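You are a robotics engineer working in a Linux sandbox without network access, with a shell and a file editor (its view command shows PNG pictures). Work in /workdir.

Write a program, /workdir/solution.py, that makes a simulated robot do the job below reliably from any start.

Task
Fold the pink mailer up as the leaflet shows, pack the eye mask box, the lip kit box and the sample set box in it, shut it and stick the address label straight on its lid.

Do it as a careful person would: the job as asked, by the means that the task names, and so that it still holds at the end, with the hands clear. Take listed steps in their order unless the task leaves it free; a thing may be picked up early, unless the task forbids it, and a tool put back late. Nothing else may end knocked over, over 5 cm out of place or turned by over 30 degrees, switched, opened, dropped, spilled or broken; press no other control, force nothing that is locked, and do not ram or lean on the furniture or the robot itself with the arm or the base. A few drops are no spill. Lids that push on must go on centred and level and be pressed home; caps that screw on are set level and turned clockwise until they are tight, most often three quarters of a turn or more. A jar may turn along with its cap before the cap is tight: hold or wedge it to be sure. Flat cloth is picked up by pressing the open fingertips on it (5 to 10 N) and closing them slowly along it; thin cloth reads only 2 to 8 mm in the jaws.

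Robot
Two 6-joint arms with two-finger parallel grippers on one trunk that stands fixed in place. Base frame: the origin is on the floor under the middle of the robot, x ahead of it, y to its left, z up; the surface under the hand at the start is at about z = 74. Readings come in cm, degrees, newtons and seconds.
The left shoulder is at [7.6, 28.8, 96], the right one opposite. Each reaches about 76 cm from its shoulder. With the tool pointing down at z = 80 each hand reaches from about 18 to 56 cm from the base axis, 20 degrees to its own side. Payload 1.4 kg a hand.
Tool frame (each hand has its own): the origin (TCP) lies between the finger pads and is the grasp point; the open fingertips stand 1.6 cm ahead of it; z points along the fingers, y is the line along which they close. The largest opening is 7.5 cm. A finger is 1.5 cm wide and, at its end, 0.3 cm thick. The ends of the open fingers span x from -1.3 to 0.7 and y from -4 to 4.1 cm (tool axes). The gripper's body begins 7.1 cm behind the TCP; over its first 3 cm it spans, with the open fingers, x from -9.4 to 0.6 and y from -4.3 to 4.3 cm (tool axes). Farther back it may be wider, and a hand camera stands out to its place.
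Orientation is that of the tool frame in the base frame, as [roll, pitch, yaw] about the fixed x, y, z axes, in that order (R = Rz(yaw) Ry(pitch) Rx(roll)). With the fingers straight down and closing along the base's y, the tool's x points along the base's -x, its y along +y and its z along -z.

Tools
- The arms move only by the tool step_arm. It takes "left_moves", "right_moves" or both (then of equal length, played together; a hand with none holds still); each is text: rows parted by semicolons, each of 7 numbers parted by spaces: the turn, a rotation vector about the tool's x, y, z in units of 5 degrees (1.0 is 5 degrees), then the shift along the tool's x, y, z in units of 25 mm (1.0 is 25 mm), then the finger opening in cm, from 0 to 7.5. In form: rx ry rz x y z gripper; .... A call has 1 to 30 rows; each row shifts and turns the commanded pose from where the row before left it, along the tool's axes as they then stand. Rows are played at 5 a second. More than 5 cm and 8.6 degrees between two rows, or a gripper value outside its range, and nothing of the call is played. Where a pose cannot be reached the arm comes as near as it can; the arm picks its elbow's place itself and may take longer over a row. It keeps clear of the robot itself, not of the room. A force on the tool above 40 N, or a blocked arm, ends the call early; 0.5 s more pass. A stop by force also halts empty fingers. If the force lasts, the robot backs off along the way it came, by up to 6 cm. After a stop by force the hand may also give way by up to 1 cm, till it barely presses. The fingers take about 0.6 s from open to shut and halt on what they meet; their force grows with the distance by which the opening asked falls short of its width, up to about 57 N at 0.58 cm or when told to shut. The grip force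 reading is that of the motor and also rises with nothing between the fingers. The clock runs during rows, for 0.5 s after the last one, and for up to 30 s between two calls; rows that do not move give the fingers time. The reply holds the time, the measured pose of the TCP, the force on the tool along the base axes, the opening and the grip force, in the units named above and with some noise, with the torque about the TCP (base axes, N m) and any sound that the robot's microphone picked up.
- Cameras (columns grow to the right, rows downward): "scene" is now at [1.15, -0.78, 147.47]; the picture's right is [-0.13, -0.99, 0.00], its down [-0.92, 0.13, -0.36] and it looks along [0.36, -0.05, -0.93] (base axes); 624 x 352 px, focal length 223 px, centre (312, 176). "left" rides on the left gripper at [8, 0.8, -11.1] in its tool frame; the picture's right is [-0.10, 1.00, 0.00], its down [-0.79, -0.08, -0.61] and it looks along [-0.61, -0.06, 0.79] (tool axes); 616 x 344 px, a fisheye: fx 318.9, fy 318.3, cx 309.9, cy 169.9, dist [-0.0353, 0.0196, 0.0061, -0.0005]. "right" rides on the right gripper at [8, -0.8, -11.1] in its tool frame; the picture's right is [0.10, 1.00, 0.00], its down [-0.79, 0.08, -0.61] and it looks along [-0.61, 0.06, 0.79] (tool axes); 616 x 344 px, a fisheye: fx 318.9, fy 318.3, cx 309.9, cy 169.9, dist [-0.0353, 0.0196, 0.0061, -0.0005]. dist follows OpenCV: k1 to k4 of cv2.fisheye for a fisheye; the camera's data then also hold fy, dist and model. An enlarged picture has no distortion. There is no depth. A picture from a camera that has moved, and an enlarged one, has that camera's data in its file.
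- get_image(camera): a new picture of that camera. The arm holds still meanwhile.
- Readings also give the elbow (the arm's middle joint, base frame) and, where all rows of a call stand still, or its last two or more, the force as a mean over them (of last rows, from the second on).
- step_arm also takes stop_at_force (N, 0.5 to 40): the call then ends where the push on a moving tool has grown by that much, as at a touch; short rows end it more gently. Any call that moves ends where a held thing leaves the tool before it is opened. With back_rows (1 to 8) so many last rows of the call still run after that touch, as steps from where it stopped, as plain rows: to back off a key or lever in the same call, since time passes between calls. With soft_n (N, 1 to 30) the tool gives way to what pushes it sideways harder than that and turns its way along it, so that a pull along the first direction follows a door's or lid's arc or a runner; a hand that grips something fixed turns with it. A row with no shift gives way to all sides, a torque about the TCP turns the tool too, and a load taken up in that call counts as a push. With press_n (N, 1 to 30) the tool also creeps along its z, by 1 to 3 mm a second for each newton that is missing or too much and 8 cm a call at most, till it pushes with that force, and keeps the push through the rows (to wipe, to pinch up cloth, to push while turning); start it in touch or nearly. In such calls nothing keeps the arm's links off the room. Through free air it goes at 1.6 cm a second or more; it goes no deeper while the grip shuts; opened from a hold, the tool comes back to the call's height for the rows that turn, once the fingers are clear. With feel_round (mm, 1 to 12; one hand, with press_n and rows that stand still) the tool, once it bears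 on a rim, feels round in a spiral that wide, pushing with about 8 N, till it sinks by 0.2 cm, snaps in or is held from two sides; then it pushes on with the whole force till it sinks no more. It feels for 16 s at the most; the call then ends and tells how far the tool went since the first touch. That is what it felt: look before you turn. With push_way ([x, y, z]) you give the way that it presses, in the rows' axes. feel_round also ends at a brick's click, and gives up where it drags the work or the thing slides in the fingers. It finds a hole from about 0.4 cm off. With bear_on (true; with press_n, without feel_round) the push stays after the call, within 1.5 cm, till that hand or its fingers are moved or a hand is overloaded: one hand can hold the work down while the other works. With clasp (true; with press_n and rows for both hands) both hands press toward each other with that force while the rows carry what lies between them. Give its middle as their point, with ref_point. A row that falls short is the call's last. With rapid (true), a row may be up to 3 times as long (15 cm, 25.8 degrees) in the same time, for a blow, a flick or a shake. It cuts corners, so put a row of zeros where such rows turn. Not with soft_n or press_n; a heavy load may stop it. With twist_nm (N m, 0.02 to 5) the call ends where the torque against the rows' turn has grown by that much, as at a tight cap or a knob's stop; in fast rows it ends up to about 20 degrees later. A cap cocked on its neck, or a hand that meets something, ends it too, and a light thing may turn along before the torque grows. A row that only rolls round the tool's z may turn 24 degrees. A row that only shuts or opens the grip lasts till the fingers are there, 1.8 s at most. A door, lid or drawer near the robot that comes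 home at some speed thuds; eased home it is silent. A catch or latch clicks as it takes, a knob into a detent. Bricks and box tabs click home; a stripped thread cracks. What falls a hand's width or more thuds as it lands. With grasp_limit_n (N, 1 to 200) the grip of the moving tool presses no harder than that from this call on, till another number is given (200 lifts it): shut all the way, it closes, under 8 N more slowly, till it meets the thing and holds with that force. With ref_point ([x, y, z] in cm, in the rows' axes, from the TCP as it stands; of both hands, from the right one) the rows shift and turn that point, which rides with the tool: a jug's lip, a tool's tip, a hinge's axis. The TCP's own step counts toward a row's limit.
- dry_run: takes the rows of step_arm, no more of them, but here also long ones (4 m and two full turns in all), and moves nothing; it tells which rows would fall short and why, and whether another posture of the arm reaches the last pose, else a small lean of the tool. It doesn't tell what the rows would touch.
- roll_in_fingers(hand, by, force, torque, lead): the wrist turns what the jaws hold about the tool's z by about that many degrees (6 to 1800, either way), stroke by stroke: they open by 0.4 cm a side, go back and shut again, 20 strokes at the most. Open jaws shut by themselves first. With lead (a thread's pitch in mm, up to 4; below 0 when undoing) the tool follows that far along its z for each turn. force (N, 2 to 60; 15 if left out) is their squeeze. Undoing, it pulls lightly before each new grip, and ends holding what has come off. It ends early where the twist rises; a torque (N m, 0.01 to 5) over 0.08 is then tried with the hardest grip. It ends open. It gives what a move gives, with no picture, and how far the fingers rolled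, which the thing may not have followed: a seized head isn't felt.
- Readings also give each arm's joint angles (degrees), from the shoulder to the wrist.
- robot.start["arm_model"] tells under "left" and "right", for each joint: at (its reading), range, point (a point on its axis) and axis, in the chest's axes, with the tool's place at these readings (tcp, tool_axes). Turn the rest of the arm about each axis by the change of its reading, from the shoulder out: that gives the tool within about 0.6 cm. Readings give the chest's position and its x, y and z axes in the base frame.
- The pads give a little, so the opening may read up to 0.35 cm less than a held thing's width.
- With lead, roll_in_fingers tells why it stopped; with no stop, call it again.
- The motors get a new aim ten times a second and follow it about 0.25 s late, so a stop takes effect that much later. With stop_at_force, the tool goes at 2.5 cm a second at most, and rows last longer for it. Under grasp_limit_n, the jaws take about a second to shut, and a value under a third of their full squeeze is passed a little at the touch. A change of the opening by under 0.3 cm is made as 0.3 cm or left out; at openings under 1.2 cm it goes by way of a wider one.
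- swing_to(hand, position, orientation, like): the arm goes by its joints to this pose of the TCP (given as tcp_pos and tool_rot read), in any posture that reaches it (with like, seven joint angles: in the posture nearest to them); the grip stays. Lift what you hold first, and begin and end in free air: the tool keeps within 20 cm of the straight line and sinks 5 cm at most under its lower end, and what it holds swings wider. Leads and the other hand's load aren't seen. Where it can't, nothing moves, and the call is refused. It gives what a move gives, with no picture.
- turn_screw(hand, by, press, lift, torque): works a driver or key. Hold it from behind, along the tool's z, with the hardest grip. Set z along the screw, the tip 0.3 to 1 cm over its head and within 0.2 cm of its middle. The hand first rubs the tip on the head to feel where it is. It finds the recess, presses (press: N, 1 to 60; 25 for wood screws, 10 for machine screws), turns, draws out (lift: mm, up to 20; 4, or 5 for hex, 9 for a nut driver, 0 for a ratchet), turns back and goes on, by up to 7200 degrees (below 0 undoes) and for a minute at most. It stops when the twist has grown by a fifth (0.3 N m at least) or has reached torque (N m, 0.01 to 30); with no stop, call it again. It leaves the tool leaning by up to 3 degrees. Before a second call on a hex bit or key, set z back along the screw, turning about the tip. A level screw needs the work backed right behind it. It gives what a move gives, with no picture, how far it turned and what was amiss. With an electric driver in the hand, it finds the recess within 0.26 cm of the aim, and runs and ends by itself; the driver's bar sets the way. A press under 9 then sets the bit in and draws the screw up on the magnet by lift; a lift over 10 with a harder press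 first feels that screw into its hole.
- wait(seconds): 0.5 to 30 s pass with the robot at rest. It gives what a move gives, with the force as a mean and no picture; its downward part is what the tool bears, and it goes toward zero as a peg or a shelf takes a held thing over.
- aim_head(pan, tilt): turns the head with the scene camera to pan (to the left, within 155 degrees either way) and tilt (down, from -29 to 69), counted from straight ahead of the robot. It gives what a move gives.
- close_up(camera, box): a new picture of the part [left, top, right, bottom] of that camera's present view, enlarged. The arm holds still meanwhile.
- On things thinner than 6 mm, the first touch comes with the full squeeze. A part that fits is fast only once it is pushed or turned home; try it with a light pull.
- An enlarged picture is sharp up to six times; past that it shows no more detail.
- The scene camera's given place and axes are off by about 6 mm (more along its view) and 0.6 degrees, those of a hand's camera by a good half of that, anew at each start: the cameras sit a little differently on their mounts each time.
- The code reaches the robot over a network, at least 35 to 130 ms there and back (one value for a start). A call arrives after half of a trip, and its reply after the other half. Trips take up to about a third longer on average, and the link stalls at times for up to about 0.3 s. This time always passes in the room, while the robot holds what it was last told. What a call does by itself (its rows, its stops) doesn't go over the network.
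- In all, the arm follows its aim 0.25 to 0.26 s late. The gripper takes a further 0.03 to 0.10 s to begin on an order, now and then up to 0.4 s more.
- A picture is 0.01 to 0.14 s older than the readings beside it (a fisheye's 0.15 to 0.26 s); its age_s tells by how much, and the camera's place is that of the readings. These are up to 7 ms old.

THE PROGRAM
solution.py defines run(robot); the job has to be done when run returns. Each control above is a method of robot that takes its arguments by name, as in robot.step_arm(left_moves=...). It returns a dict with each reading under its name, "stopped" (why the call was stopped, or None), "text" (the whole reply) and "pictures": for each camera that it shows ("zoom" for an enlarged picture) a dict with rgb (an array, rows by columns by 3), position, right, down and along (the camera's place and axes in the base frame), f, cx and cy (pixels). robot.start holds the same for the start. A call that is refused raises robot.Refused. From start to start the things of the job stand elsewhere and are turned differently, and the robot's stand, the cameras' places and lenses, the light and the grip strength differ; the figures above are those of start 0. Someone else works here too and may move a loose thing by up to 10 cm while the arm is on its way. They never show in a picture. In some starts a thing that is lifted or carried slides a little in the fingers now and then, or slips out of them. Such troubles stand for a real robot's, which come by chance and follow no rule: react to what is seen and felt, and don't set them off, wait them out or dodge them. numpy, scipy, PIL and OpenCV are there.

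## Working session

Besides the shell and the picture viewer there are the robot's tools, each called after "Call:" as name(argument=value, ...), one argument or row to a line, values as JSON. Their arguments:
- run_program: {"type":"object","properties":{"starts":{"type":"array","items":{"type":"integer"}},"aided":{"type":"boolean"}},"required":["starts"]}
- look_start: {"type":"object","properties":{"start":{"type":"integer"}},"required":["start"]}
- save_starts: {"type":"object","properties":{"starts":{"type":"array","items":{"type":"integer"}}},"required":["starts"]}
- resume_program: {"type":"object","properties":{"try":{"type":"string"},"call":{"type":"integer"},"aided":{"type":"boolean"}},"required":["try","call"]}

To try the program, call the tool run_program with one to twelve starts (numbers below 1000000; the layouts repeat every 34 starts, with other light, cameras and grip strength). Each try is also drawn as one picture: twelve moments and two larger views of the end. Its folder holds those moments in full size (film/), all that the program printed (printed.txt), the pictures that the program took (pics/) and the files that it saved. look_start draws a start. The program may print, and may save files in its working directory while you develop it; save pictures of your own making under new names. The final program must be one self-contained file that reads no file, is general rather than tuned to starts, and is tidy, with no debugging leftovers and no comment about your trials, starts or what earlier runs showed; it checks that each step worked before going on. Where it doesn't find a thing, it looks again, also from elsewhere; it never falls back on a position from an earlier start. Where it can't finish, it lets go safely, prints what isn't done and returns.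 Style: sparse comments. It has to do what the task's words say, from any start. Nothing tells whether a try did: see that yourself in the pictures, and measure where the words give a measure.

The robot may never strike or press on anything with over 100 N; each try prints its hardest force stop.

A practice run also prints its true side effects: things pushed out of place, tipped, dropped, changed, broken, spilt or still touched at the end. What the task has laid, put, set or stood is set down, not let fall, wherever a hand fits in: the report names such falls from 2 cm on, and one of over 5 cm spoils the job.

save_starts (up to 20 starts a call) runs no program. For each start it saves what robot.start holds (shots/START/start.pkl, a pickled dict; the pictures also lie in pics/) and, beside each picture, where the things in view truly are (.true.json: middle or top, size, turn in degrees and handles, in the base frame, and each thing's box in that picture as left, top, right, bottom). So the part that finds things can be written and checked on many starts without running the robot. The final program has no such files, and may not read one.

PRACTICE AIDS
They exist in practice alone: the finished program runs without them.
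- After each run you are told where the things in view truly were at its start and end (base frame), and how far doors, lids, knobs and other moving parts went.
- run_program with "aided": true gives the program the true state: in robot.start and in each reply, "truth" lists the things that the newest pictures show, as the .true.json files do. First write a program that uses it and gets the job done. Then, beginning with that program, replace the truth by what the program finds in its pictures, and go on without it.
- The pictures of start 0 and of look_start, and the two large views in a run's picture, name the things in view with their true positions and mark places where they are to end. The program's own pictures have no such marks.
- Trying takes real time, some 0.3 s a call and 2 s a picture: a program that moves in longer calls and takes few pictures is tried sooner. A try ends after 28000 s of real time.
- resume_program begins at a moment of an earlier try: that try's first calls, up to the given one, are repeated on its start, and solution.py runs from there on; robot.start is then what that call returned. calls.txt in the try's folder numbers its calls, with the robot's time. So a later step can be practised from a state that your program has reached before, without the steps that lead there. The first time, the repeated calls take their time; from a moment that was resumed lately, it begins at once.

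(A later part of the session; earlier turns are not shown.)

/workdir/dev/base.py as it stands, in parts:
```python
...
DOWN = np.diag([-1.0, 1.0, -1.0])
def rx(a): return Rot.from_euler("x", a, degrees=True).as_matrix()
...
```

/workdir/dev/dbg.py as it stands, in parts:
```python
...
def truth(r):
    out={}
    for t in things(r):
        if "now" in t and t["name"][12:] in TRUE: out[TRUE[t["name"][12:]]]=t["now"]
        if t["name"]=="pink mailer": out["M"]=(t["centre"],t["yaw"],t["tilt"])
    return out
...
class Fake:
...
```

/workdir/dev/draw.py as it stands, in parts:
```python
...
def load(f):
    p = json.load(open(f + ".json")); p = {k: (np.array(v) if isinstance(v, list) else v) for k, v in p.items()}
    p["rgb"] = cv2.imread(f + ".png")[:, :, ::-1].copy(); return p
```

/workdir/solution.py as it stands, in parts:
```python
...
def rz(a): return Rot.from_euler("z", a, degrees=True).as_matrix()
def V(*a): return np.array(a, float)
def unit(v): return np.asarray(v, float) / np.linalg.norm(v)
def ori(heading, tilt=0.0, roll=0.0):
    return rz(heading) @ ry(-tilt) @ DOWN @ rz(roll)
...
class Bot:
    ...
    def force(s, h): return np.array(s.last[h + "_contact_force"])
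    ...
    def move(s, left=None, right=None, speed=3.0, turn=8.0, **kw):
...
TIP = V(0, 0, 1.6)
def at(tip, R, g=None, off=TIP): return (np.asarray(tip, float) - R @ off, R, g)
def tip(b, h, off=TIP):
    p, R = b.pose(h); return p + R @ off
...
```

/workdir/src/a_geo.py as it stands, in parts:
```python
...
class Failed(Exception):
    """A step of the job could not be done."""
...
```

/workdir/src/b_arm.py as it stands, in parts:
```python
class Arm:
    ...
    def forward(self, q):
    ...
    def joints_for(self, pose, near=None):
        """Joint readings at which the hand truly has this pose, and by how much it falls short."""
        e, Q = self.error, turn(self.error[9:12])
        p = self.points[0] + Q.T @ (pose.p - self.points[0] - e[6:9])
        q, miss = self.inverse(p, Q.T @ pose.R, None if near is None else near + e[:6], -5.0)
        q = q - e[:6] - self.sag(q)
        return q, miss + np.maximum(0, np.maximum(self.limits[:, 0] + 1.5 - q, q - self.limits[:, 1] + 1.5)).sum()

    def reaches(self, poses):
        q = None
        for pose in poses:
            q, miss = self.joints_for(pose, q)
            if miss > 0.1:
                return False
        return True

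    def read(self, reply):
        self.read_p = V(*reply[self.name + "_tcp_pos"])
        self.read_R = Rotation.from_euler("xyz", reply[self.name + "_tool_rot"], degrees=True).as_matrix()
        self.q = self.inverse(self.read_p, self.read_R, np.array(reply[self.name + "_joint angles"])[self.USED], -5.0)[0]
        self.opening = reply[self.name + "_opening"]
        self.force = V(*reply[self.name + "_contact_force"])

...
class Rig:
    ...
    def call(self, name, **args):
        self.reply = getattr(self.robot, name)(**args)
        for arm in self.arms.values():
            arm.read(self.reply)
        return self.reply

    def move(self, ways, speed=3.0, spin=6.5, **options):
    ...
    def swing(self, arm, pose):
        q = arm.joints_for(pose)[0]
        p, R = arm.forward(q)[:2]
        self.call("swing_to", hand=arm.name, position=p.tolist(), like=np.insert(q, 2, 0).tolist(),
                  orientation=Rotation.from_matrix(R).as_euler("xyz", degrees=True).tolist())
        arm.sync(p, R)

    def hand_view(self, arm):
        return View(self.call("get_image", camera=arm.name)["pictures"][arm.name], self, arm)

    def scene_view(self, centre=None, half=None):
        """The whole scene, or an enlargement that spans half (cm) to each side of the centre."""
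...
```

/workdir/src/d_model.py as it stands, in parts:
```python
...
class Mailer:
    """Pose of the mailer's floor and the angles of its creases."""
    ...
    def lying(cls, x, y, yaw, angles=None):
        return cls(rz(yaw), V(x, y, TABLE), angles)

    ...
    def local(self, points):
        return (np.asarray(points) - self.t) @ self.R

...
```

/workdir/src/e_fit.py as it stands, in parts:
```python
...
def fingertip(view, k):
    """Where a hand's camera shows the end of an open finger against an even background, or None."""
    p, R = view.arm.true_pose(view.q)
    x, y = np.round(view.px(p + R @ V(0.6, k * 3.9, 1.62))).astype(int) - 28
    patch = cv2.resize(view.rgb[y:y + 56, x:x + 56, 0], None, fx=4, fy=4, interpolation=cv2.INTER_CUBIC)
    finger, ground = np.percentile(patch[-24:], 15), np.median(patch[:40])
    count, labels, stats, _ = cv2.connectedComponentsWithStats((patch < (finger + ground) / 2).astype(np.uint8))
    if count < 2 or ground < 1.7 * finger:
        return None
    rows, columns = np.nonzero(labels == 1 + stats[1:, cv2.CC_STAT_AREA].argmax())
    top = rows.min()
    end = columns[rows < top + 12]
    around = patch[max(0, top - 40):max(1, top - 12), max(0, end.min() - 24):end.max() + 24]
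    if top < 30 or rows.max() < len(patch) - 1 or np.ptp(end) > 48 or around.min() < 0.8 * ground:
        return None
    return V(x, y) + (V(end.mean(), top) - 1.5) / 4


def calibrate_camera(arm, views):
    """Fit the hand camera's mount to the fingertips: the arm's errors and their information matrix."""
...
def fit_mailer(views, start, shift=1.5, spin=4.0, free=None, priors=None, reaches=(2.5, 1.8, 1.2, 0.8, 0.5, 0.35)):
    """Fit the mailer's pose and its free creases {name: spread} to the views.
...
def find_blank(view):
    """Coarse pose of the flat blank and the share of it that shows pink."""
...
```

```bash
cd /workdir; python3 - <<'EOF'
s=open('src/e_fit.py').read()
s=s.replace("against an even background","against the pink card")
s=s.replace('''    finger, ground = np.percentile(patch[-24:], 15), np.median(patch[:40])
''','''    finger, ground = np.percentile(patch[-24:], 15), np.median(patch[:40])
    if np.percentile(view.red[y:y + 20, x + 8:x + 48], 5) < 0.15:
        return None
''')
open('src/e_fit.py','w').write(s)
EOF
python3 dev/t3.py | grep -A2 -E "^1[35] 6 " | head -3; python3 dev/t3.py | grep diff
cat > src/f_job.py <<'EOF'
class Job:
    def __init__(self, robot):
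        self.rig = Rig(robot)
        self.left, self.right = self.rig.left, self.rig.right
        self.m = None

    def park_pose(self, arm):
        return at(V(27, 33 * arm.side, 97), ori(0), 7.5)

    def park(self, *arms):
        self.rig.move({arm: [self.park_pose(arm)] for arm in arms})

    def survey(self):
        """Find the blank and calibrate both arms and all cameras against it."""
        rig = self.rig
        self.park(self.left, self.right)
        rig.call("aim_head", pan=0, tilt=62)
        whole = rig.scene_view()
        m, score = find_blank(whole)
        if score < 0.6:
            raise Failed("the flat mailer was not found")
        m = fit_mailer([whole], m).mailer
        views = [whole, rig.scene_view(m(0, 7), 42)]
        priors = {None: (np.zeros(6), np.diag(rig.HEAD_SPREAD ** -2.0))}
        for arm in (self.right, self.left):
            own = []
            for heading, tilt, roll, height in ((15, 10, 0, 15), (75, 12, 0, 10), (45, 30, 55, 9)):
                R = ori(-arm.side * heading, tilt, -arm.side * roll)
                sight = R @ unit(V(-7.4, 0, 12.7))
                spots = sorted((m(u, v) for u, v in ((0, 0), (0, 6), (0, 12), (0, 18), (10, 0), (-10, 0))),
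                               key=lambda p: np.linalg.norm(p[:2] - (45, 0)))
                poses = [at(p + sight * height / sight[2], R, 7.5) for p in spots]
                pose = next((p for p in poses if (p.p - 18 * R[:, 2])[0] > 21 and arm.reaches([p])), None)
                if pose:
                    rig.go(arm, pose, pose)
                    own.append(rig.hand_view(arm))
            self.park(arm)
            priors[arm] = calibrate_camera(arm, own)
            views += own
        fit = fit_mailer(views, m, priors=priors)
        if fit.share < 0.4:
            raise Failed("the cameras do not agree on the mailer's place")
        self.m = fit.mailer

EOF
cat >> dev/dbg.py <<'EOF'
def save(job,name):
    r=job.rig
    pickle.dump(dict(head=r.head_error,scene={k:v for k,v in r.scene.items()},m=(job.m.R,job.m.t,job.m.angles),
        arms={h:{k:v for k,v in a.__dict__.items()} for h,a in r.arms.items()},
        extra={k:v for k,v in job.__dict__.items() if k not in('rig','left','right','m')}),open(name+".pkl","wb"))
    print("SAVED",name,"after call",NCALL[0],"t",r.reply["time_s"])
def restore(robot,path):
    d=pickle.load(open(path,"rb")); job=Job.__new__(Job); r=job.rig=Rig.__new__(Rig)
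    r.robot=robot; r.head_error=d["head"]; r.scene=d["scene"]; r.reply=robot.start; r.arms={}
    for h,s in d["arms"].items():
        a=r.arms[h]=Arm.__new__(Arm); a.__dict__.update(s); a.read(robot.start); setattr(r,h,a); setattr(job,h,a)
    job.m=Mailer(*d["m"]); job.__dict__.update(d["extra"]); return job
NCALL=[0]
_call=Rig.call
STD=("time_s","left_","right_","left joints","right joints","chest","head pan")
def _logged(self,name,**a):
    r=_call(self,name,**a); NCALL[0]+=1
    for l in r["text"].split("\n"):
        if l and not l.startswith(STD) and name!="get_image" and name!="close_up": print("   NOTE",NCALL[0],l[:300])
    return r
Rig.call=_logged
def tell(job,arm,tag="",finger=0):
    g=arm.goal; off=TIP+finger*g.grip/2*Y
    print(f"{tag} [{NCALL[0]}] {arm.name} tip",job.m.local(arm.tip(finger)),"goal",job.m.local(g.p+g.R@off),"F",arm.force@job.m.R,"dq",arm.q-arm.aim,"open",arm.opening)
def see(job,tag="",uvz=(0,5,3),half=32):
    v=job.rig.scene_view(job.m(*uvz),half); t=truth(job.rig.reply)
    print("SEE",NCALL[0],tag,{k:x for k,x in t.items() if k=="M" or abs(x)>0.8}); return v
def peek(job,arm,tag=""):
    v=job.rig.hand_view(arm); t=truth(job.rig.reply)
    print("PEEK",NCALL[0],tag,{k:x for k,x in t.items() if k=="M" or abs(x)>0.8}); return v
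EOF
cat > dev/mk.sh <<'EOF'
#!/bin/bash
cd /workdir; cat src/[a-y]_*.py dev/dbg.py "$@" > solution.py
EOF
cat > dev/e.py <<'EOF'
def run(robot):
    job=Job(robot); job.survey(); rig=job.rig; m=job.m
    print(m.t,m.yaw,truth(robot.start)["M"],job.left.error,job.right.error,rig.head_error)
    save(job,"cal")
    log=[]
    for arm,R,g in ((job.left,ori(-30,0),7.5),(job.left,ori(-90,25),0),(job.right,ori(30,25,-90),0),(job.right,ori(0,0),0)):
        P=m(-3*arm.side,0,0.3)
        rig.go(arm,at(P+8*Z,R,g),at(P+2*Z,R,g),at(P+2*Z,R,g)); tell(job,arm,"above")
        for d in (0.5,0,-0.5,-1,-2,-3):
            rig.go(arm,*[at(P+d*Z,R,g)]*3,speed=0.7); tell(job,arm,d)
            log.append((arm.name,arm.q,arm.aim,arm.lead,rig.reply["text"]))
        rig.go(arm,at(P+10*Z,R,g)); job.park(arm)
    pickle.dump(log,open("stiff.pkl","wb"))
    print(robot.dry_run(left_moves="0 0 0 0 0 1 7.5; 0 0 0 0 0 30 7.5")["text"])
    t=rig.reply["time_s"]; rig.swing(job.right,at(m(5,0,10),ori(60,30),0)); tell(job,job.right,f"swing {rig.reply['time_s']-t}")
EOF
dev/mk.sh dev/e.py
```

```text
13 6 [41.14  1.46 74.02] -95.99 0.74 0.3 head [-0.15 -0.03  1.27 -0.13 -0.17 -0.53]
    [-0.46 -0.16  0.29 -0.35 -1.86 -1.9   0.23 -0.01 -0.09  0.41 -0.63  0.   -0.09 -0.34  0.03  0.13 -0.12  0.07] tips [-0.02 -0.31 -0.12]
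    [ 0.09 -0.87  0.25 -1.77 -0.58  0.84 -0.33 -0.1  -0.24 -0.11 -0.41  0.   -0.38 -0.17  0.72 -0.06  0.12  0.11] tips [-0.43 -0.16  0.83]
   diff left [ 0.12 -0.13  0.02] [0.04 0.07 0.07]
   diff right [ 0.03  0.03 -0.03] [0.01 0.01 0.02]
   diff left [ 0.05  0.12 -0.14] [0.02 0.06 0.06]
   diff right [ 0.04  0.1  -0.05] [0.01 0.01 0.02]
   diff left [ 0.13 -0.11 -0.01] [0.04 0.03 0.08]
   diff right [0.01 0.05 0.01] [0.02 0.02 0.02]
   diff left [-0.   -0.05  0.09] [0.03 0.02 0.03]
   diff right [ 0.04  0.06 -0.01] [0.01 0.01 0.02]
```

Call:
run_program(
  starts=[21],
  aided=true,
)

```text
start 21: the program crashed; ended at 4 s after 3 calls; force stops 0; side effects: none; picture: runs/016_start21/film.png
truly, at the start (base frame, cm): pink mailer middle [40.5, -7.6, 74.1], turned -91.0 degrees; eye mask box middle [44.8, -42.8, 74.8], turned -47.0 degrees; pink mailer inside top [40.9, -7.6, 74.3], turned -91.0 degrees; lip kit box middle [52.1, -28.2, 74.8], turned -44.0 degrees; sample set box middle [62.6, -27.4, 74.8], turned -10.0 degrees; address label middle [47.4, 30.6, 81.5], turned -76.0 degrees; pink mailer left front ear middle [31.9, 4.2, 74.1], turned to -0.0 degrees (shut 90.0, open 0.0); pink mailer front wall middle [31.5, -7.4, 74.1], turned to -0.0 degrees (shut 90.0, open 0.0); pink mailer left outer wall middle [40.8, 4.9, 74.1], turned to -0.0 degrees (shut 90.0, open 0.0); pink mailer left wall top middle [40.9, 8.4, 74.1], turned to 0.0 degrees (shut 90.0, open 0.0); pink mailer left inner wall middle [41.0, 11.8, 74.1], turned to 0.0 degrees (shut 90.0, open 0.0); pink mailer left back ear middle [49.7, 3.8, 74.1], turned to 0.0 degrees (shut 90.0, open 0.0); pink mailer right front ear middle [31.3, -19.0, 74.1], turned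 to -0.0 degrees (shut 90.0, open 0.0); pink mailer back wall middle [49.6, -7.8, 74.1], turned to -0.0 degrees (shut 90.0, open 0.0); pink mailer right outer wall middle [40.2, -20.1, 74.1], turned to -0.0 degrees (shut 90.0, open 0.0); pink mailer right wall top middle [40.1, -23.6, 74.1], turned to 0.0 degrees (shut 90.0, open 0.0)
truly, at the end (base frame, cm): pink mailer middle [40.5, -7.6, 74.1], turned -91.0 degrees; eye mask box middle [44.8, -42.8, 74.8], turned -47.0 degrees; pink mailer inside top [40.9, -7.6, 74.3], turned -91.0 degrees; lip kit box middle [52.1, -28.2, 74.8], turned -44.0 degrees; sample set box middle [62.6, -27.4, 74.8], turned -10.0 degrees; address label middle [47.4, 30.6, 81.5], turned -76.0 degrees; pink mailer right inner wall middle [40.0, -27.0, 74.1], turned to 0.0 degrees (shut 90.0, open 0.0); pink mailer right front ear middle [31.3, -19.0, 74.1], turned to -0.0 degrees (shut 90.0, open 0.0); pink mailer right wall top middle [40.1, -23.6, 74.1], turned to 0.0 degrees (shut 90.0, open 0.0); pink mailer right outer wall middle [40.2, -20.1, 74.1], turned to -0.0 degrees (shut 90.0, open 0.0); label feeder middle [50.9, 31.5, 77.7], turned -76.0 degrees; pink mailer left inner wall middle [41.0, 11.8, 74.1], turned to 0.0 degrees (shut 90.0, open 0.0); pink mailer right back ear middle [49.1, -19.5, 74.1], turned to 0.0 degrees (shut 90.0, open 0.0); pink mailer front wall middle [31.5, -7.4, 74.1], turned to -0.0 degrees (shut 90.0, open 0.0); pink mailer left wall top middle [40.9, 8.4, 74.1], turned to 0.0 degrees (shut 90.0, open 0.0); pink mailer left front ear middle [31.9, 4.2, 74.1], turned to -0.0 degrees (shut 90.0, open 0.0)
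truly, parts that move: pink mailer left front ear turns from 90 (shut) to 0 (open) degrees: -0 at the start, -0 to -0 on the way, -0 at the end; pink mailer front wall turns from 90 (shut) to 0 (open) degrees: -0 at the start, -0 to -0 on the way, -0 at the end; pink mailer left outer wall turns from 90 (shut) to 0 (open) degrees: -0 at the start, -0 to -0 on the way, -0 at the end; pink mailer left wall top turns from 90 (shut) to 0 (open) degrees: 0 at the start, 0 to 0 on the way, 0 at the end; pink mailer left inner wall turns from 90 (shut) to 0 (open) degrees: 0 at the start, 0 to 0 on the way, 0 at the end; pink mailer left back ear turns from 90 (shut) to 0 (open) degrees: 0 at the start, 0 to 0 on the way, 0 at the end; pink mailer right front ear turns from 90 (shut) to 0 (open) degrees: -0 at the start, -0 to -0 on the way, -0 at the end; pink mailer back wall turns from 90 (shut) to 0 (open) degrees: -0 at the start, -0 to -0 on the way, -0 at the end
Traceback (most recent call last):
  File "solution.py", line 760, in run
    job=Job(robot); job.survey(); rig=job.rig; m=job.m
                    ~~~~~~~~~~^^
  File "solution.py", line 675, in survey
    whole = rig.scene_view()
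  File "solution.py", line 253, in scene_view
    self.scene = self.call("get_image", camera="scene")["pictures"]["scene"]
                 ~~~~~~~~~^^^^^^^^^^^^^^^^^^^^^^^^^^^^^
  File "solution.py", line 745, in _logged
    r=_call(self,name,**a); NCALL[0]+=1
  File "solution.py", line 220, in call
    arm.read(self.reply)
    ~~~~~~~~^^^^^^^^^^^^
  File "solution.py", line 154, in read
    self.read_p = V(*reply[self.name + "_tcp_pos"])
                     ~~~~~^^^^^^^^^^^^^^^^^^^^^^^^
KeyError: 'left_tcp_pos'
```

```bash
cd /workdir; python3 - <<'EOF'
s=open('src/b_arm.py').read()
s=s.replace('''        for arm in self.arms.values():
            arm.read(self.reply)
''','''        for arm in self.arms.values():
            if arm.name + "_tcp_pos" in self.reply:
                arm.read(self.reply)
''')
open('src/b_arm.py','w').write(s)
s=open('dev/dbg.py').read()
s=s.replace('r.reply["time_s"])','r.reply.get("time_s"))').replace("a.read(robot.start); ","")
open('dev/dbg.py','w').write(s)
EOF
dev/mk.sh dev/e.py
```

```text
(no output)
```

Call:
run_program(
  starts=[21],
  aided=true,
)

```text
start 21: the program crashed; ended at 42 s after 25 calls; force stops 0; side effects: parcel is still touched; picture: runs/017_start21/film.png
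truly, at the start (base frame, cm): pink mailer middle [40.5, -7.6, 74.1], turned -91.0 degrees; eye mask box middle [44.8, -42.8, 74.8], turned -47.0 degrees; pink mailer inside top [40.9, -7.6, 74.3], turned -91.0 degrees; lip kit box middle [52.1, -28.2, 74.8], turned -44.0 degrees; sample set box middle [62.6, -27.4, 74.8], turned -10.0 degrees; address label middle [47.4, 30.6, 81.5], turned -76.0 degrees; pink mailer left front ear middle [31.9, 4.2, 74.1], turned to -0.0 degrees (shut 90.0, open 0.0); pink mailer front wall middle [31.5, -7.4, 74.1], turned to -0.0 degrees (shut 90.0, open 0.0); pink mailer left outer wall middle [40.8, 4.9, 74.1], turned to -0.0 degrees (shut 90.0, open 0.0); pink mailer left wall top middle [40.9, 8.4, 74.1], turned to 0.0 degrees (shut 90.0, open 0.0); pink mailer left inner wall middle [41.0, 11.8, 74.1], turned to 0.0 degrees (shut 90.0, open 0.0); pink mailer left back ear middle [49.7, 3.8, 74.1], turned to 0.0 degrees (shut 90.0, open 0.0); pink mailer right front ear middle [31.3, -19.0, 74.1], turned to -0.0 degrees (shut 90.0, open 0.0); pink mailer back wall middle [49.6, -7.8, 74.1], turned to -0.0 degrees (shut 90.0, open 0.0); pink mailer right outer wall middle [40.2, -20.1, 74.1], turned to -0.0 degrees (shut 90.0, open 0.0); pink mailer right wall top middle [40.1, -23.6, 74.1], turned to 0.0 degrees (shut 90.0, open 0.0)
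truly, at the end (base frame, cm): pink mailer middle [40.5, -7.6, 74.1], turned -91.0 degrees; eye mask box middle [44.8, -42.8, 74.8], turned -47.0 degrees; pink mailer inside top [40.9, -7.6, 74.3], turned -91.0 degrees; lip kit box middle [52.1, -28.2, 74.8], turned -44.0 degrees; sample set box middle [62.6, -27.4, 74.8], turned -10.0 degrees; address label middle [47.4, 30.6, 81.5], turned -76.0 degrees; pink mailer front wall middle [31.5, -7.4, 74.1], turned to 0.0 degrees (shut 90.0, open 0.0); pink mailer left outer wall middle [40.8, 4.9, 74.1], turned to 0.0 degrees (shut 90.0, open 0.0); pink mailer back wall middle [49.6, -7.8, 74.1], turned to -0.0 degrees (shut 90.0, open 0.0); pink mailer left front ear middle [31.9, 4.2, 74.1], turned to 0.0 degrees (shut 90.0, open 0.0); pink mailer left back ear middle [49.7, 3.8, 74.1], turned to 0.0 degrees (shut 90.0, open 0.0); pink mailer left wall top middle [40.9, 8.4, 74.1], turned to 0.0 degrees (shut 90.0, open 0.0); pink mailer right outer wall middle [40.2, -20.1, 74.1], turned to -0.0 degrees (shut 90.0, open 0.0); pink mailer left inner wall middle [41.0, 11.8, 74.1], turned to 0.0 degrees (shut 90.0, open 0.0); pink mailer right front ear middle [31.3, -19.0, 74.1], turned to 0.0 degrees (shut 90.0, open 0.0); pink mailer right back ear middle [49.1, -19.5, 74.1], turned to 0.0 degrees (shut 90.0, open 0.0)
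truly, parts that move: pink mailer left front ear turns from 90 (shut) to 0 (open) degrees: -0 at the start, -0 to -0 on the way, 0 at the end; pink mailer front wall turns from 90 (shut) to 0 (open) degrees: -0 at the start, -0 to -0 on the way, 0 at the end; pink mailer left outer wall turns from 90 (shut) to 0 (open) degrees: -0 at the start, -0 to -0 on the way, 0 at the end; pink mailer left wall top turns from 90 (shut) to 0 (open) degrees: 0 at the start, 0 to 0 on the way, 0 at the end; pink mailer left inner wall turns from 90 (shut) to 0 (open) degrees: 0 at the start, 0 to 0 on the way, 0 at the end; pink mailer left back ear turns from 90 (shut) to 0 (open) degrees: 0 at the start, 0 to 0 on the way, 0 at the end; pink mailer right front ear turns from 90 (shut) to 0 (open) degrees: -0 at the start, -0 to -0 on the way, 0 at the end; pink mailer back wall turns from 90 (shut) to 0 (open) degrees: -0 at the start, -0 to -0 on the way, -0 at the end
[39.66 -7.69 74.02] -91.54216169105534 ([40.5, -7.6, 74.1], -91.0, 0) [-0.6  -0.35  0.44  1.71 -1.19  1.09  0.24 -0.01 -0.01  0.09 -0.05  0.   -0.32 -0.04  0.46 -0.    0.09 -0.06] [ 0.16 -0.41  0.14  0.88  0.27 -2.25  0.03  0.03 -0.06 -0.45 -0.37  0.   -0.16  0.22  0.34  0.15  0.11 -0.09] [ 0.04  0.78  0.74 -0.   -0.09 -0.1 ]
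SAVED cal after call 18 t 29.3
above [19] left tip [-3.12 -0.58  1.97] goal [-3.01 -0.01  2.29] F [-0.86 -1.52  0.7 ] dq [ 0.31 -1.02  2.9  -1.26 -0.09  0.19] open 7.49
0.5 [20] left tip [-3.08 -0.46  0.62] goal [-3.01 -0.01  0.79] F [-2.14 -2.36  0.6 ] dq [ 0.25 -0.11  0.74  0.09 -0.12  0.04] open 7.49
0 [21] left tip [-2.83 -0.3   0.37] goal [-3.01 -0.01  0.29] F [-0.21  0.49  0.1 ] dq [ 0.35  0.04 -0.21  0.38 -0.1   0.03] open 7.49
-0.5 [22] left tip [-2.82 -0.27  0.3 ] goal [-3.01 -0.01 -0.21] F [0.87 1.22 3.7 ] dq [ 0.34 -0.36 -0.41  0.88 -0.08  0.02] open 7.49
-1 [23] left tip [-2.8  -0.28  0.27] goal [-3.01 -0.01 -0.71] F [0.57 1.32 4.5 ] dq [ 0.36 -0.7  -0.81  1.61 -0.08  0.04] open 7.49
-2 [24] left tip [-2.8  -0.27  0.24] goal [-3.01 -0.01 -1.71] F [1.04 2.23 9.3 ] dq [ 0.32 -1.57 -1.27  2.92 -0.18 -0.  ] open 7.49
-3 [25] left tip [-2.76 -0.31  0.15] goal [-3.01 -0.01 -2.71] F [ 0.84  2.22 12.5 ] dq [ 0.38 -2.5  -1.48  4.06 -0.17  0.06] open 7.49
Traceback (most recent call last):
  File "solution.py", line 771, in run
    rig.go(arm,at(P+10*Z,R,g)); job.park(arm)
    ~~~~~~^^^^^^^^^^^^^^^^^^^^
  File "solution.py", line 239, in go
    return self.move({arm: way}, **options)
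           ~~~~~~~~~^^^^^^^^^^^^^^^^^^^^^^^
  File "solution.py", line 226, in move
    plans = {arm: arm.plan(way, speed, spin) for arm, way in ways.items()}
                  ~~~~~~~~^^^^^^^^^^^^^^^^^^
  File "solution.py", line 187, in plan
    raise Failed(f"the {self.name} hand cannot reach {np.round(pose.p)}")
<run_path>.Failed: the left hand cannot reach [40. -5. 86.]
```

```bash
cd /workdir; cut -c1-250 runs/017_start21/printed.txt; cat runs/017_start21/calls.txt | cut -c1-100 | head -24
```

```text
[39.66 -7.69 74.02] -91.54216169105534 ([40.5, -7.6, 74.1], -91.0, 0) [-0.6  -0.35  0.44  1.71 -1.19  1.09  0.24 -0.01 -0.01  0.09 -0.05  0.   -0.32 -0.04  0.46 -0.    0.09 -0.06] [ 0.16 -0.41  0.14  0.88  0.27 -2.25  0.03  0.03 -0.06 -0.45 -0.37  0.
SAVED cal after call 18 t 29.3
above [19] left tip [-3.12 -0.58  1.97] goal [-3.01 -0.01  2.29] F [-0.86 -1.52  0.7 ] dq [ 0.31 -1.02  2.9  -1.26 -0.09  0.19] open 7.49
0.5 [20] left tip [-3.08 -0.46  0.62] goal [-3.01 -0.01  0.79] F [-2.14 -2.36  0.6 ] dq [ 0.25 -0.11  0.74  0.09 -0.12  0.04] open 7.49
0 [21] left tip [-2.83 -0.3   0.37] goal [-3.01 -0.01  0.29] F [-0.21  0.49  0.1 ] dq [ 0.35  0.04 -0.21  0.38 -0.1   0.03] open 7.49
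-0.5 [22] left tip [-2.82 -0.27  0.3 ] goal [-3.01 -0.01 -0.21] F [0.87 1.22 3.7 ] dq [ 0.34 -0.36 -0.41  0.88 -0.08  0.02] open 7.49
-1 [23] left tip [-2.8  -0.28  0.27] goal [-3.01 -0.01 -0.71] F [0.57 1.32 4.5 ] dq [ 0.36 -0.7  -0.81  1.61 -0.08  0.04] open 7.49
-2 [24] left tip [-2.8  -0.27  0.24] goal [-3.01 -0.01 -1.71] F [1.04 2.23 9.3 ] dq [ 0.32 -1.57 -1.27  2.92 -0.18 -0.  ] open 7.49
-3 [25] left tip [-2.76 -0.31  0.15] goal [-3.01 -0.01 -2.71] F [ 0.84  2.22 12.5 ] dq [ 0.38 -2.5  -1.48  4.06 -0.17  0.06] open 7.49
Traceback (most recent call last):
  File "solution.py", line 771, in run
    rig.go(arm,at(P+10*Z,R,g)); job.park(arm)
    ~~~~~~^^^^^^^^^^^^^^^^^^^^
  File "solution.py", line 239, in go
    return self.move({arm: way}, **options)
           ~~~~~~~~~^^^^^^^^^^^^^^^^^^^^^^^
  File "solution.py", line 226, in move
    plans = {arm: arm.plan(way, speed, spin) for arm, way in ways.items()}
                  ~~~~~~~~^^^^^^^^^^^^^^^^^^
  File "solution.py", line 187, in plan
    raise Failed(f"the {self.name} hand cannot reach {np.round(pose.p)}")
<run_path>.Failed: the left hand cannot reach [40. -5. 86.]
1 3.0 s step_arm
2 4.1 s aim_head
3 4.1 s get_image
4 4.6 s close_up
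5 7.6 s step_arm
6 7.6 s get_image
7 10.4 s step_arm
8 10.4 s get_image
9 14.0 s step_arm
10 14.1 s get_image
11 17.0 s step_arm
12 19.8 s step_arm
13 19.9 s get_image
14 22.6 s step_arm
15 22.7 s get_image
16 26.3 s step_arm
17 26.3 s get_image
18 29.3 s step_arm
19 33.8 s step_arm
20 35.4 s step_arm
21 36.5 s step_arm
22 37.7 s step_arm
23 38.8 s step_arm
24 40.2 s step_arm
```

```bash
cd /workdir; cat > dev/env.py <<'EOF'
import glob
for f in sorted(glob.glob('/workdir/src/[a-y]_*.py')): exec(open(f).read())
exec(open('/workdir/dev/dbg.py').read())
def fresh(s=21): return Job(Fake(pickle.load(open(f'/workdir/shots/{s}/start.pkl','rb'))))
EOF
cat > dev/t.py <<'EOF'
exec(open('dev/env.py').read())
job=fresh(); a=job.right
for tilt in (-45,-30,-15,0,15,30,45,60,75,90):
    row=[]
    for z in (0,6,12,18,25):
        for roll in (0,90):
            ok=[r for r in range(12,80) if a.reaches([at(V(6+r,-30,74+z),ori(0,tilt,-roll),0)])]
            row.append(f"{min(ok)}-{max(ok)}" if ok else "  -  ")
    print(tilt,row)
print('sideways tilt')
for side in (20,35,50,65):
    row=[]
    for z in (0,6,12,18):
        ok=[r for r in range(12,80) if a.reaches([at(V(6+r,-30,74+z),rx(side)@DOWN,0)])]
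        row.append(f"{min(ok)}-{max(ok)}" if ok else "  -  ")
    print(side,row)
# joint stiffness from the logged forces
L=[([-2.76,-0.31,0.15],[0.84,2.22,12.5],[0.38,-2.5,-1.48,4.06,-0.17,0.06])]
m=Mailer.lying(39.66,-7.69,-91.5); a=job.left
q=a.joints_for(at(m(-3,0,0.3),ori(-30),7.5))[0]; p,R,pts,ax=a.forward(q); F=m.R@V(0.84,2.22,12.5)
print(q,(np.cross(ax,p+R@TIP-pts)@F)/100)
EOF
python3 dev/t.py
```

```text
-45 ['12-26', '12-28', '12-24', '12-24', '12-19', '12-18', '  -  ', '  -  ', '  -  ', '  -  ']
-30 ['12-34', '12-37', '12-32', '12-34', '12-27', '12-29', '12-18', '  -  ', '  -  ', '  -  ']
-15 ['12-42', '12-46', '12-40', '12-44', '12-37', '12-40', '12-31', '12-33', '  -  ', '  -  ']
0 ['12-49', '12-53', '12-48', '12-52', '12-46', '12-50', '12-42', '12-46', '12-33', '16-37']
15 ['13-56', '17-60', '12-55', '12-59', '12-53', '12-58', '12-51', '12-55', '12-46', '12-51']
30 ['20-62', '24-66', '14-62', '20-66', '12-60', '12-64', '12-58', '12-63', '12-54', '12-59']
45 ['27-68', '28-71', '25-68', '29-71', '14-67', '12-71', '12-65', '13-69', '12-62', '14-67']
60 ['35-73', '12-74', '31-73', '12-75', '28-73', '12-75', '19-72', '15-75', '13-69', '16-73']
75 ['50-76', '12-75', '44-77', '13-77', '35-77', '12-78', '32-76', '12-78', '22-75', '18-77']
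90 ['61-76', '12-74', '59-78', '12-76', '55-79', '15-78', '46-79', '53-79', '33-78', '36-79']
sideways tilt
20 ['12-48', '12-47', '12-45', '12-41']
35 ['12-47', '12-46', '12-44', '12-39']
50 ['12-44', '12-43', '12-41', '12-34']
65 ['12-38', '12-36', '12-30', '  -  ']
[44.49 74.96 33.89 70.11 89.96 14.49] [-0.46 -6.32 -3.28 -0.09  0.02 -0.01]
```

```bash
cd /workdir
cat > dev/e.py <<'EOF'
def run(robot):
    job=restore(robot,"/workdir/runs/017_start21/cal.pkl"); NCALL[0]=18; rig=job.rig; m=job.m
    log=[]
    for arm,R,g in ((job.left,ori(-90,25),0),(job.right,ori(30,25,-90),0),(job.right,ori(30,0),7.5)):
        P=m(-3*arm.side,0,0.3)
        rig.go(arm,at(P+8*Z,R,g),at(P+2*Z,R,g),at(P+2*Z,R,g)); tell(job,arm,"above")
        for d in (0.5,0,-1,-2,-3):
            rig.go(arm,*[at(P+d*Z,R,g)]*3,speed=0.7); tell(job,arm,d)
            log.append((arm.name,arm.q,arm.aim,arm.lead,rig.reply["text"]))
        if g: break
        rig.go(arm,at(P+10*Z,R,g)); job.park(arm)
    pickle.dump(log,open("stiff.pkl","wb"))
    m2=Mailer.lying(37,2,-120)
    P=m2(3,0,0.3); R2=rz(m2.yaw-m.yaw)@R
    rig.go(arm,at(P-2.5*Z,R2,g),speed=1,spin=3); tell(job,arm,"dragged"); see(job)
    rig.go(arm,at(P+10*Z,R2,g))
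    t=rig.reply["time_s"]; rig.swing(job.right,job.park_pose(job.right)); tell(job,job.right,f"swing {rig.reply['time_s']-t}")
    f=fit_mailer([see(job,half=42)],m2,3,8); job.m=f.mailer; print(f.mailer.t,f.mailer.yaw,f.share)
    print(robot.dry_run(left_moves="0 0 0 0 0 1 7.5; 0 0 0 0 0 30 7.5")["text"])
    save(job,"drag")
EOF
dev/mk.sh dev/e.py
```

```text
(no output)
```

Call:
resume_program(
  try="017_start21",
  call=18,
  aided=true,
)

```text
start 21: the program ran to its end; ended at 79 s after 28 calls; force stops 0; side effects: none; picture: runs/018_start21/film.png
truly, at the start (base frame, cm): pink mailer middle [40.5, -7.6, 74.1], turned -91.0 degrees; eye mask box middle [44.8, -42.8, 74.8], turned -47.0 degrees; pink mailer inside top [40.9, -7.6, 74.3], turned -91.0 degrees; lip kit box middle [52.1, -28.2, 74.8], turned -44.0 degrees; sample set box middle [62.6, -27.4, 74.8], turned -10.0 degrees; address label middle [47.4, 30.6, 81.5], turned -76.0 degrees; pink mailer left front ear middle [31.9, 4.2, 74.1], turned to -0.0 degrees (shut 90.0, open 0.0); pink mailer front wall middle [31.5, -7.4, 74.1], turned to -0.0 degrees (shut 90.0, open 0.0); pink mailer left outer wall middle [40.8, 4.9, 74.1], turned to -0.0 degrees (shut 90.0, open 0.0); pink mailer left wall top middle [40.9, 8.4, 74.1], turned to 0.0 degrees (shut 90.0, open 0.0); pink mailer left inner wall middle [41.0, 11.8, 74.1], turned to 0.0 degrees (shut 90.0, open 0.0); pink mailer left back ear middle [49.7, 3.8, 74.1], turned to 0.0 degrees (shut 90.0, open 0.0); pink mailer right front ear middle [31.3, -19.0, 74.1], turned to -0.0 degrees (shut 90.0, open 0.0); pink mailer back wall middle [49.6, -7.8, 74.1], turned to -0.0 degrees (shut 90.0, open 0.0);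 pink mailer right outer wall middle [40.2, -20.1, 74.1], turned to -0.0 degrees (shut 90.0, open 0.0); pink mailer right wall top middle [40.1, -23.6, 74.1], turned to 0.0 degrees (shut 90.0, open 0.0)
truly, at the end (base frame, cm): pink mailer middle [41.7, -0.8, 74.2], turned -96.0 degrees; eye mask box middle [44.8, -42.8, 74.8], turned -47.0 degrees; pink mailer inside top [42.1, -0.8, 74.3], turned -96.0 degrees; lip kit box middle [52.1, -28.2, 74.8], turned -44.0 degrees; sample set box middle [62.6, -27.4, 74.8], turned -10.0 degrees; address label middle [47.4, 30.6, 81.5], turned -76.0 degrees; pink mailer right inner wall middle [39.5, -20.1, 74.2], turned to 0.0 degrees (shut 90.0, open 0.0); label feeder middle [50.9, 31.5, 77.7], turned -76.0 degrees; pink mailer right wall top middle [39.9, -16.7, 74.2], turned to 0.0 degrees (shut 90.0, open 0.0); pink mailer left inner wall middle [43.8, 18.5, 74.2], turned to -0.0 degrees (shut 90.0, open 0.0); pink mailer right front ear middle [31.5, -11.3, 74.2], turned to 0.0 degrees (shut 90.0, open 0.0); pink mailer left front ear middle [34.1, 11.8, 74.2], turned to 0.0 degrees (shut 90.0, open 0.0); pink mailer right outer wall middle [40.3, -13.2, 74.2], turned to 0.0 degrees (shut 90.0, open 0.0); pink mailer left wall top middle [43.4, 15.1, 74.2], turned to -0.0 degrees (shut 90.0, open 0.0); pink mailer left outer wall middle [43.0, 11.7, 74.2], turned to 0.0 degrees (shut 90.0, open 0.0); pink mailer right back ear middle [49.2, -13.3, 74.2], turned to 0.0 degrees (shut 90.0, open 0.0)
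truly, parts that move: pink mailer left front ear turns from 90 (shut) to 0 (open) degrees: -0 at the start, -0 to -0 on the way, 0 at the end; pink mailer front wall turns from 90 (shut) to 0 (open) degrees: -0 at the start, -0 to 0.1 on the way, 0.1 at the end; pink mailer left outer wall turns from 90 (shut) to 0 (open) degrees: -0 at the start, -0 to -0 on the way, 0 at the end; pink mailer left wall top turns from 90 (shut) to 0 (open) degrees: 0 at the start, 0 to 0 on the way, -0 at the end; pink mailer left inner wall turns from 90 (shut) to 0 (open) degrees: 0 at the start, 0 to 0 on the way, -0 at the end; pink mailer left back ear turns from 90 (shut) to 0 (open) degrees: 0 at the start, 0 to 0 on the way, 0 at the end; pink mailer right front ear turns from 90 (shut) to 0 (open) degrees: -0 at the start, -0 to -0 on the way, 0 at the end; pink mailer back wall turns from 90 (shut) to 0 (open) degrees: -0 at the start, -0 to -0 on the way, -0 at the end
9] goal [-3.02 -0.02 -1.72] F [-3.25 -1.89 10.  ] dq [ 0.17 -2.82 -0.45  3.15  0.   -0.12] open 0.0
-3 [24] left tip [-2.86 -0.11  0.42] goal [-3.02 -0.02 -2.72] F [-5.4  -3.85 14.  ] dq [ 0.22 -4.03 -0.61  4.47  0.06  0.03] open 0.0
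above [27] right tip [ 3.04 -0.08  2.29] goal [ 3.01 -0.01  2.3 ] F [0.3  0.11 1.3 ] dq [ 0.13 -0.02 -0.05  0.32  0.22  0.01] open 0.0
0.5 [28] right tip [ 3.09 -0.24  0.77] goal [ 3.01 -0.01  0.8 ] F [0.28 0.61 0.1 ] dq [ 0.2  -0.16  0.07  0.6   0.15  0.  ] open 0.0
0 [29] right tip [ 3.   -0.07  0.51] goal [ 3.01 -0.01  0.3 ] F [ 0.31 -0.29  1.2 ] dq [ 0.12 -0.51  0.12  0.39  0.12 -0.05] open 0.0
-1 [30] right tip [2.54 0.53 0.43] goal [ 3.01 -0.01 -0.7 ] F [ 1.87 -2.45  6.8 ] dq [ 0.27 -1.66 -0.01 -0.21  0.55  0.07] open 0.0
-2 [31] right tip [2.25 1.22 0.35] goal [ 3.01 -0.01 -1.7 ] F [ 2.33 -4.64 12.8 ] dq [ 0.33 -2.71 -0.06 -0.91  1.43 -0.06] open 0.0
-3 [32] right tip [1.72 2.22 0.3 ] goal [ 3.01 -0.01 -2.7 ] F [ 3.24 -5.22 15.1 ] dq [ 0.71 -3.13 -0.09 -3.36  3.09  0.01] open 0.0
above [35] right tip [ 2.64 -0.4   2.43] goal [ 3.01 -0.01  2.3 ] F [0.5  0.01 0.7 ] dq [ 0.45 -0.43  0.45 -0.04 -0.6   0.34] open 7.46
0.5 [36] right tip [ 2.68 -0.36  0.84] goal [ 3.01 -0.01  0.8 ] F [-0.29 -0.21  0.1 ] dq [ 0.38 -0.12  0.15  0.15 -0.61  0.17] open 7.46
0 [37] right tip [ 2.6  -0.29  0.4 ] goal [ 3.01 -0.01  0.3 ] F [-1.28 -0.63 -0.6 ] dq [ 0.47 -0.38  0.4  -0.25 -0.5   0.26] open 7.46
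-1 [38] right tip [ 2.58 -0.27  0.3 ] goal [ 3.01 -0.01 -0.7 ] F [0.99 0.53 5.7 ] dq [ 0.46 -1.43  0.01  1.19 -0.5   0.26] open 7.46
-2 [39] right tip [ 2.58 -0.27  0.24] goal [ 3.01 -0.01 -1.7 ] F [-0.23 -2.61  9.4 ] dq [ 0.45 -2.64 -0.2   2.6  -0.5   0.25] open 7.46
-3 [40] right tip [ 2.62 -0.26  0.14] goal [ 3.01 -0.01 -2.7 ] F [ 0.68 -3.08 13.8 ] dq [ 0.47 -3.87 -0.27  3.9  -0.29  0.37] open 7.42
dragged [41] right tip [-5.69 -3.68  0.27] goal [-6.96 -4.36 -2.22] F [ 5.67  1.25 13.1 ] dq [-1.24 -2.86 -0.9   4.66  1.42 -1.41] open 7.42
SEE 42  {'M': ([41.7, -0.8, 74.2], -96.0, 0)}
swing 1.3000000000000114 [44] right tip [ 25.91 -11.57  22.93] goal [ 25.65 -11.97  22.98] F [0.16 1.6  0.4 ] dq [ 0.15  0.73 -0.6  -0.32  0.89  0.04] open 7.46
SEE 45  {'M': ([41.7, -0.8, 74.2], -96.0, 0)}
[36.27  1.33 74.  ] -113.48439622292909 0.08076923076923077
left hand would fall short: row 2 (row 2: joint 2 at its end (1 is at the shoulder); short by 12.5 cm and 0.0 degrees; no clear posture reaches the last pose from here)
SAVED drag after call 45 t None
```

```bash
cd /workdir; cat > dev/t.py <<'EOF'
exec(open('dev/env.py').read())
job=fresh()
import re
A=[];B=[]
for h,q,aim,lead,text in pickle.load(open('runs/018_start21/stiff.pkl','rb')):
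    a=job.rig.arms[h]; g=lambda k:np.array(eval([l for l in text.split('\n') if l.startswith(h+'_'+k)][0].split(':')[1]))
    F=g('mean force'); T=g('torque'); p,R,pts,ax=a.forward(q)
    tau=np.cross(ax,p-pts)@F/100+ax@T
    d=q-aim-lead; print(h,'d',d,'tau',tau); A.append(d); B.append(tau)
A=np.array(A);B=np.array(B); print((A*B).sum(0)/(A*A).sum(0), (A*B).sum(0)/(A*A).sum(0)*57.3)
EOF
python3 dev/t.py
cat > dev/e.py <<'EOF'
def run(robot):
    job=restore(robot,"/workdir/runs/017_start21/cal.pkl"); NCALL[0]=18; rig=job.rig; m=job.m
    arm=job.right; P=m(5,-2,0.3); k=1
    for name,R,g,d in (("closed vertical",ori(30),0,1.2),("closed pitch20",ori(30,20),0,1.2),("closed pitch-15",ori(30,-15),0,1.2),("closed roll20",ori(30,20,-90),0,1.2),
                     ("open vertical",ori(30),7.5,1.2),("open pitch20",ori(30,20),7.5,1.2),("open pitch35",ori(30,35),7.5,1.2),("closed pitch20 hard",ori(30,20),0,2.6)):
        rig.go(arm,at(P+3*Z,R,g)); rig.go(arm,at(P-d*Z,R,g),at(P-d*Z,R,g),speed=1.5); t0=arm.tip()
        P=P+k*V(0,6,0); k=-k
        rig.go(arm,at(P-d*Z,R,g),speed=1); print(name,"tip moved",arm.tip()-t0,"F",arm.force)
        rig.go(arm,at(P+3*Z,R,g)); see(job)
EOF
dev/mk.sh dev/e.py
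```

```text
left d [-0.26 -0.69 -0.5   0.51  0.46  0.24] tau [-0.11 -0.33 -0.21 -0.04  0.01 -0.01]
left d [-0.25 -1.14 -0.49  0.81  0.46  0.29] tau [-0.56 -1.78 -0.85 -0.04  0.15  0.04]
left d [-0.2  -2.3  -0.76  2.23  0.44  0.24] tau [-0.39 -2.81 -1.05  0.18  0.03  0.06]
left d [-0.23 -3.52 -0.9   3.6   0.43  0.19] tau [-0.58 -3.97 -1.25  0.48  0.06  0.1 ]
left d [-0.18 -4.73 -1.06  4.92  0.48  0.34] tau [-0.39 -5.61 -1.66  0.74 -0.08  0.17]Traceback (most recent call last):
  File "/workdir/dev/t.py", line 7, in <module>
    F=g('mean force'); T=g('torque'); p,R,pts,ax=a.forward(q)
  File "/workdir/dev/t.py", line 6, in <lambda>
    a=job.rig.arms[h]; g=lambda k:np.array(eval([l for l in text.split('\n') if l.startswith(h+'_'+k)][0].split(':')[1]))
                                                ~~~~~~~~~~~~~~~~~~~~~~~~~~~~~~~~~~~~~~~~~~~~~~~~~~~~~~^^^
IndexError: list index out of range
```

Call:
resume_program(
  try="017_start21",
  call=18,
  aided=true,
)

```text
start 21: the program ran to its end; ended at 79 s after 40 calls; force stops 0; side effects: none; picture: runs/019_start21/film.png
truly, at the start (base frame, cm): pink mailer middle [40.5, -7.6, 74.1], turned -91.0 degrees; eye mask box middle [44.8, -42.8, 74.8], turned -47.0 degrees; pink mailer inside top [40.9, -7.6, 74.3], turned -91.0 degrees; lip kit box middle [52.1, -28.2, 74.8], turned -44.0 degrees; sample set box middle [62.6, -27.4, 74.8], turned -10.0 degrees; address label middle [47.4, 30.6, 81.5], turned -76.0 degrees; pink mailer left front ear middle [31.9, 4.2, 74.1], turned to -0.0 degrees (shut 90.0, open 0.0); pink mailer front wall middle [31.5, -7.4, 74.1], turned to -0.0 degrees (shut 90.0, open 0.0); pink mailer left outer wall middle [40.8, 4.9, 74.1], turned to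 -0.0 degrees (shut 90.0, open 0.0); pink mailer left wall top middle [40.9, 8.4, 74.1], turned to 0.0 degrees (shut 90.0, open 0.0); pink mailer left inner wall middle [41.0, 11.8, 74.1], turned to 0.0 degrees (shut 90.0, open 0.0); pink mailer left back ear middle [49.7, 3.8, 74.1], turned to 0.0 degrees (shut 90.0, open 0.0); pink mailer right front ear middle [31.3, -19.0, 74.1], turned to -0.0 degrees (shut 90.0, open 0.0); pink mailer back wall middle [49.6, -7.8, 74.1], turned to -0.0 degrees (shut 90.0, open 0.0); pink mailer right outer wall middle [40.2, -20.1, 74.1], turned to -0.0 degrees (shut 90.0, open 0.0); pink mailer right wall top middle [40.1, -23.6, 74.1], turned to 0.0 degrees (shut 90.0, open 0.0)
truly, at the end (base frame, cm): pink mailer middle [45.7, -2.8, 74.2], turned -92.0 degrees; eye mask box middle [44.8, -42.8, 74.8], turned -47.0 degrees; pink mailer inside top [46.1, -2.8, 74.3], turned -92.0 degrees; lip kit box middle [53.4, -28.4, 74.8], turned -48.0 degrees; sample set box middle [62.6, -27.4, 74.8], turned -10.0 degrees; address label middle [47.4, 30.6, 81.5], turned -76.0 degrees; pink mailer right front ear middle [36.5, -14.1, 74.2], turned to 0.1 degrees (shut 90.0, open 0.0); pink mailer right outer wall middle [45.4, -15.3, 74.2], turned to -0.0 degrees (shut 90.0, open 0.0); pink mailer right wall top middle [45.2, -18.8, 74.2], turned to 0.1 degrees (shut 90.0, open 0.0); pink mailer front wall middle [36.7, -2.5, 74.2], turned to 0.0 degrees (shut 90.0, open 0.0); pink mailer right inner wall middle [45.1, -22.2, 74.2], turned to 0.1 degrees (shut 90.0, open 0.0); pink mailer right back ear middle [54.3, -14.7, 74.2], turned to 0.0 degrees (shut 90.0, open 0.0); pink mailer back wall middle [54.8, -3.1, 74.2], turned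 to -0.0 degrees (shut 90.0, open 0.0); pink mailer left front ear middle [37.2, 9.1, 74.2], turned to 0.1 degrees (shut 90.0, open 0.0); pink mailer left outer wall middle [46.1, 9.7, 74.2], turned to 0.0 degrees (shut 90.0, open 0.0); pink mailer right lid wing middle [63.4, -13.9, 74.2], turned to 0.0 degrees (shut 90.0, open 0.0)
truly, parts that move: pink mailer left front ear turns from 90 (shut) to 0 (open) degrees: -0 at the start, -0 to 0.1 on the way, 0.1 at the end; pink mailer front wall turns from 90 (shut) to 0 (open) degrees: -0 at the start, -0 to -0 on the way, 0 at the end; pink mailer left outer wall turns from 90 (shut) to 0 (open) degrees: -0 at the start, -0 to 0.1 on the way, 0 at the end; pink mailer left wall top turns from 90 (shut) to 0 (open) degrees: 0 at the start, 0 to 0 on the way, 0 at the end; pink mailer left inner wall turns from 90 (shut) to 0 (open) degrees: 0 at the start, 0 to 0 on the way, 0 at the end; pink mailer left back ear turns from 90 (shut) to 0 (open) degrees: 0 at the start, 0 to 0 on the way, 0 at the end; pink mailer right front ear turns from 90 (shut) to 0 (open) degrees: -0 at the start, -0 to 0.1 on the way, 0.1 at the end; pink mailer back wall turns from 90 (shut) to 0 (open) degrees: -0 at the start, -0 to -0 on the way, -0 at the end
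closed vertical tip moved [-0.1   4.46 -0.01] F [-1.3 -1.4  5.2]
SEE 23  {'M': ([40.5, -4.6, 74.2], -94.0, 0)}
closed pitch20 tip moved [ 1.5  -3.59  0.17] F [0.3 2.8 3.9]
SEE 28  {'M': ([41.4, -6.7, 74.2], -92.0, 0)}
closed pitch-15 tip moved [-0.58  4.82  0.06] F [-2.2 -3.3  3.9]
SEE 33  {'M': ([41.0, -4.0, 74.2], -95.0, 0)}
closed roll20 tip moved [ 1.23 -4.26  0.14] F [-1.4  2.5  3.2]
SEE 38  {'M': ([42.2, -6.1, 74.2], -92.0, 0)}
open vertical tip moved [-0.39  5.21  0.06] F [-0.8 -3.4  4.2]
SEE 43  {'M': ([42.0, -3.3, 74.2], -94.0, 0)}
open pitch20 tip moved [ 1.98 -4.06  0.37] F [2.1 3.8 2.4]
SEE 48  {'M': ([42.9, -5.6, 74.1], -91.0, 0)}
open pitch35 tip moved [0.64 5.72 0.11] F [-0.8 -1.1  4.7]
SEE 53  {'M': ([44.9, -1.7, 74.2], -94.0, 0)}
closed pitch20 hard tip moved [ 1.22 -1.51  0.14] F [-2.2  3.9  9.1]
SEE 58  {'M': ([45.7, -2.8, 74.2], -92.0, 0)}
```

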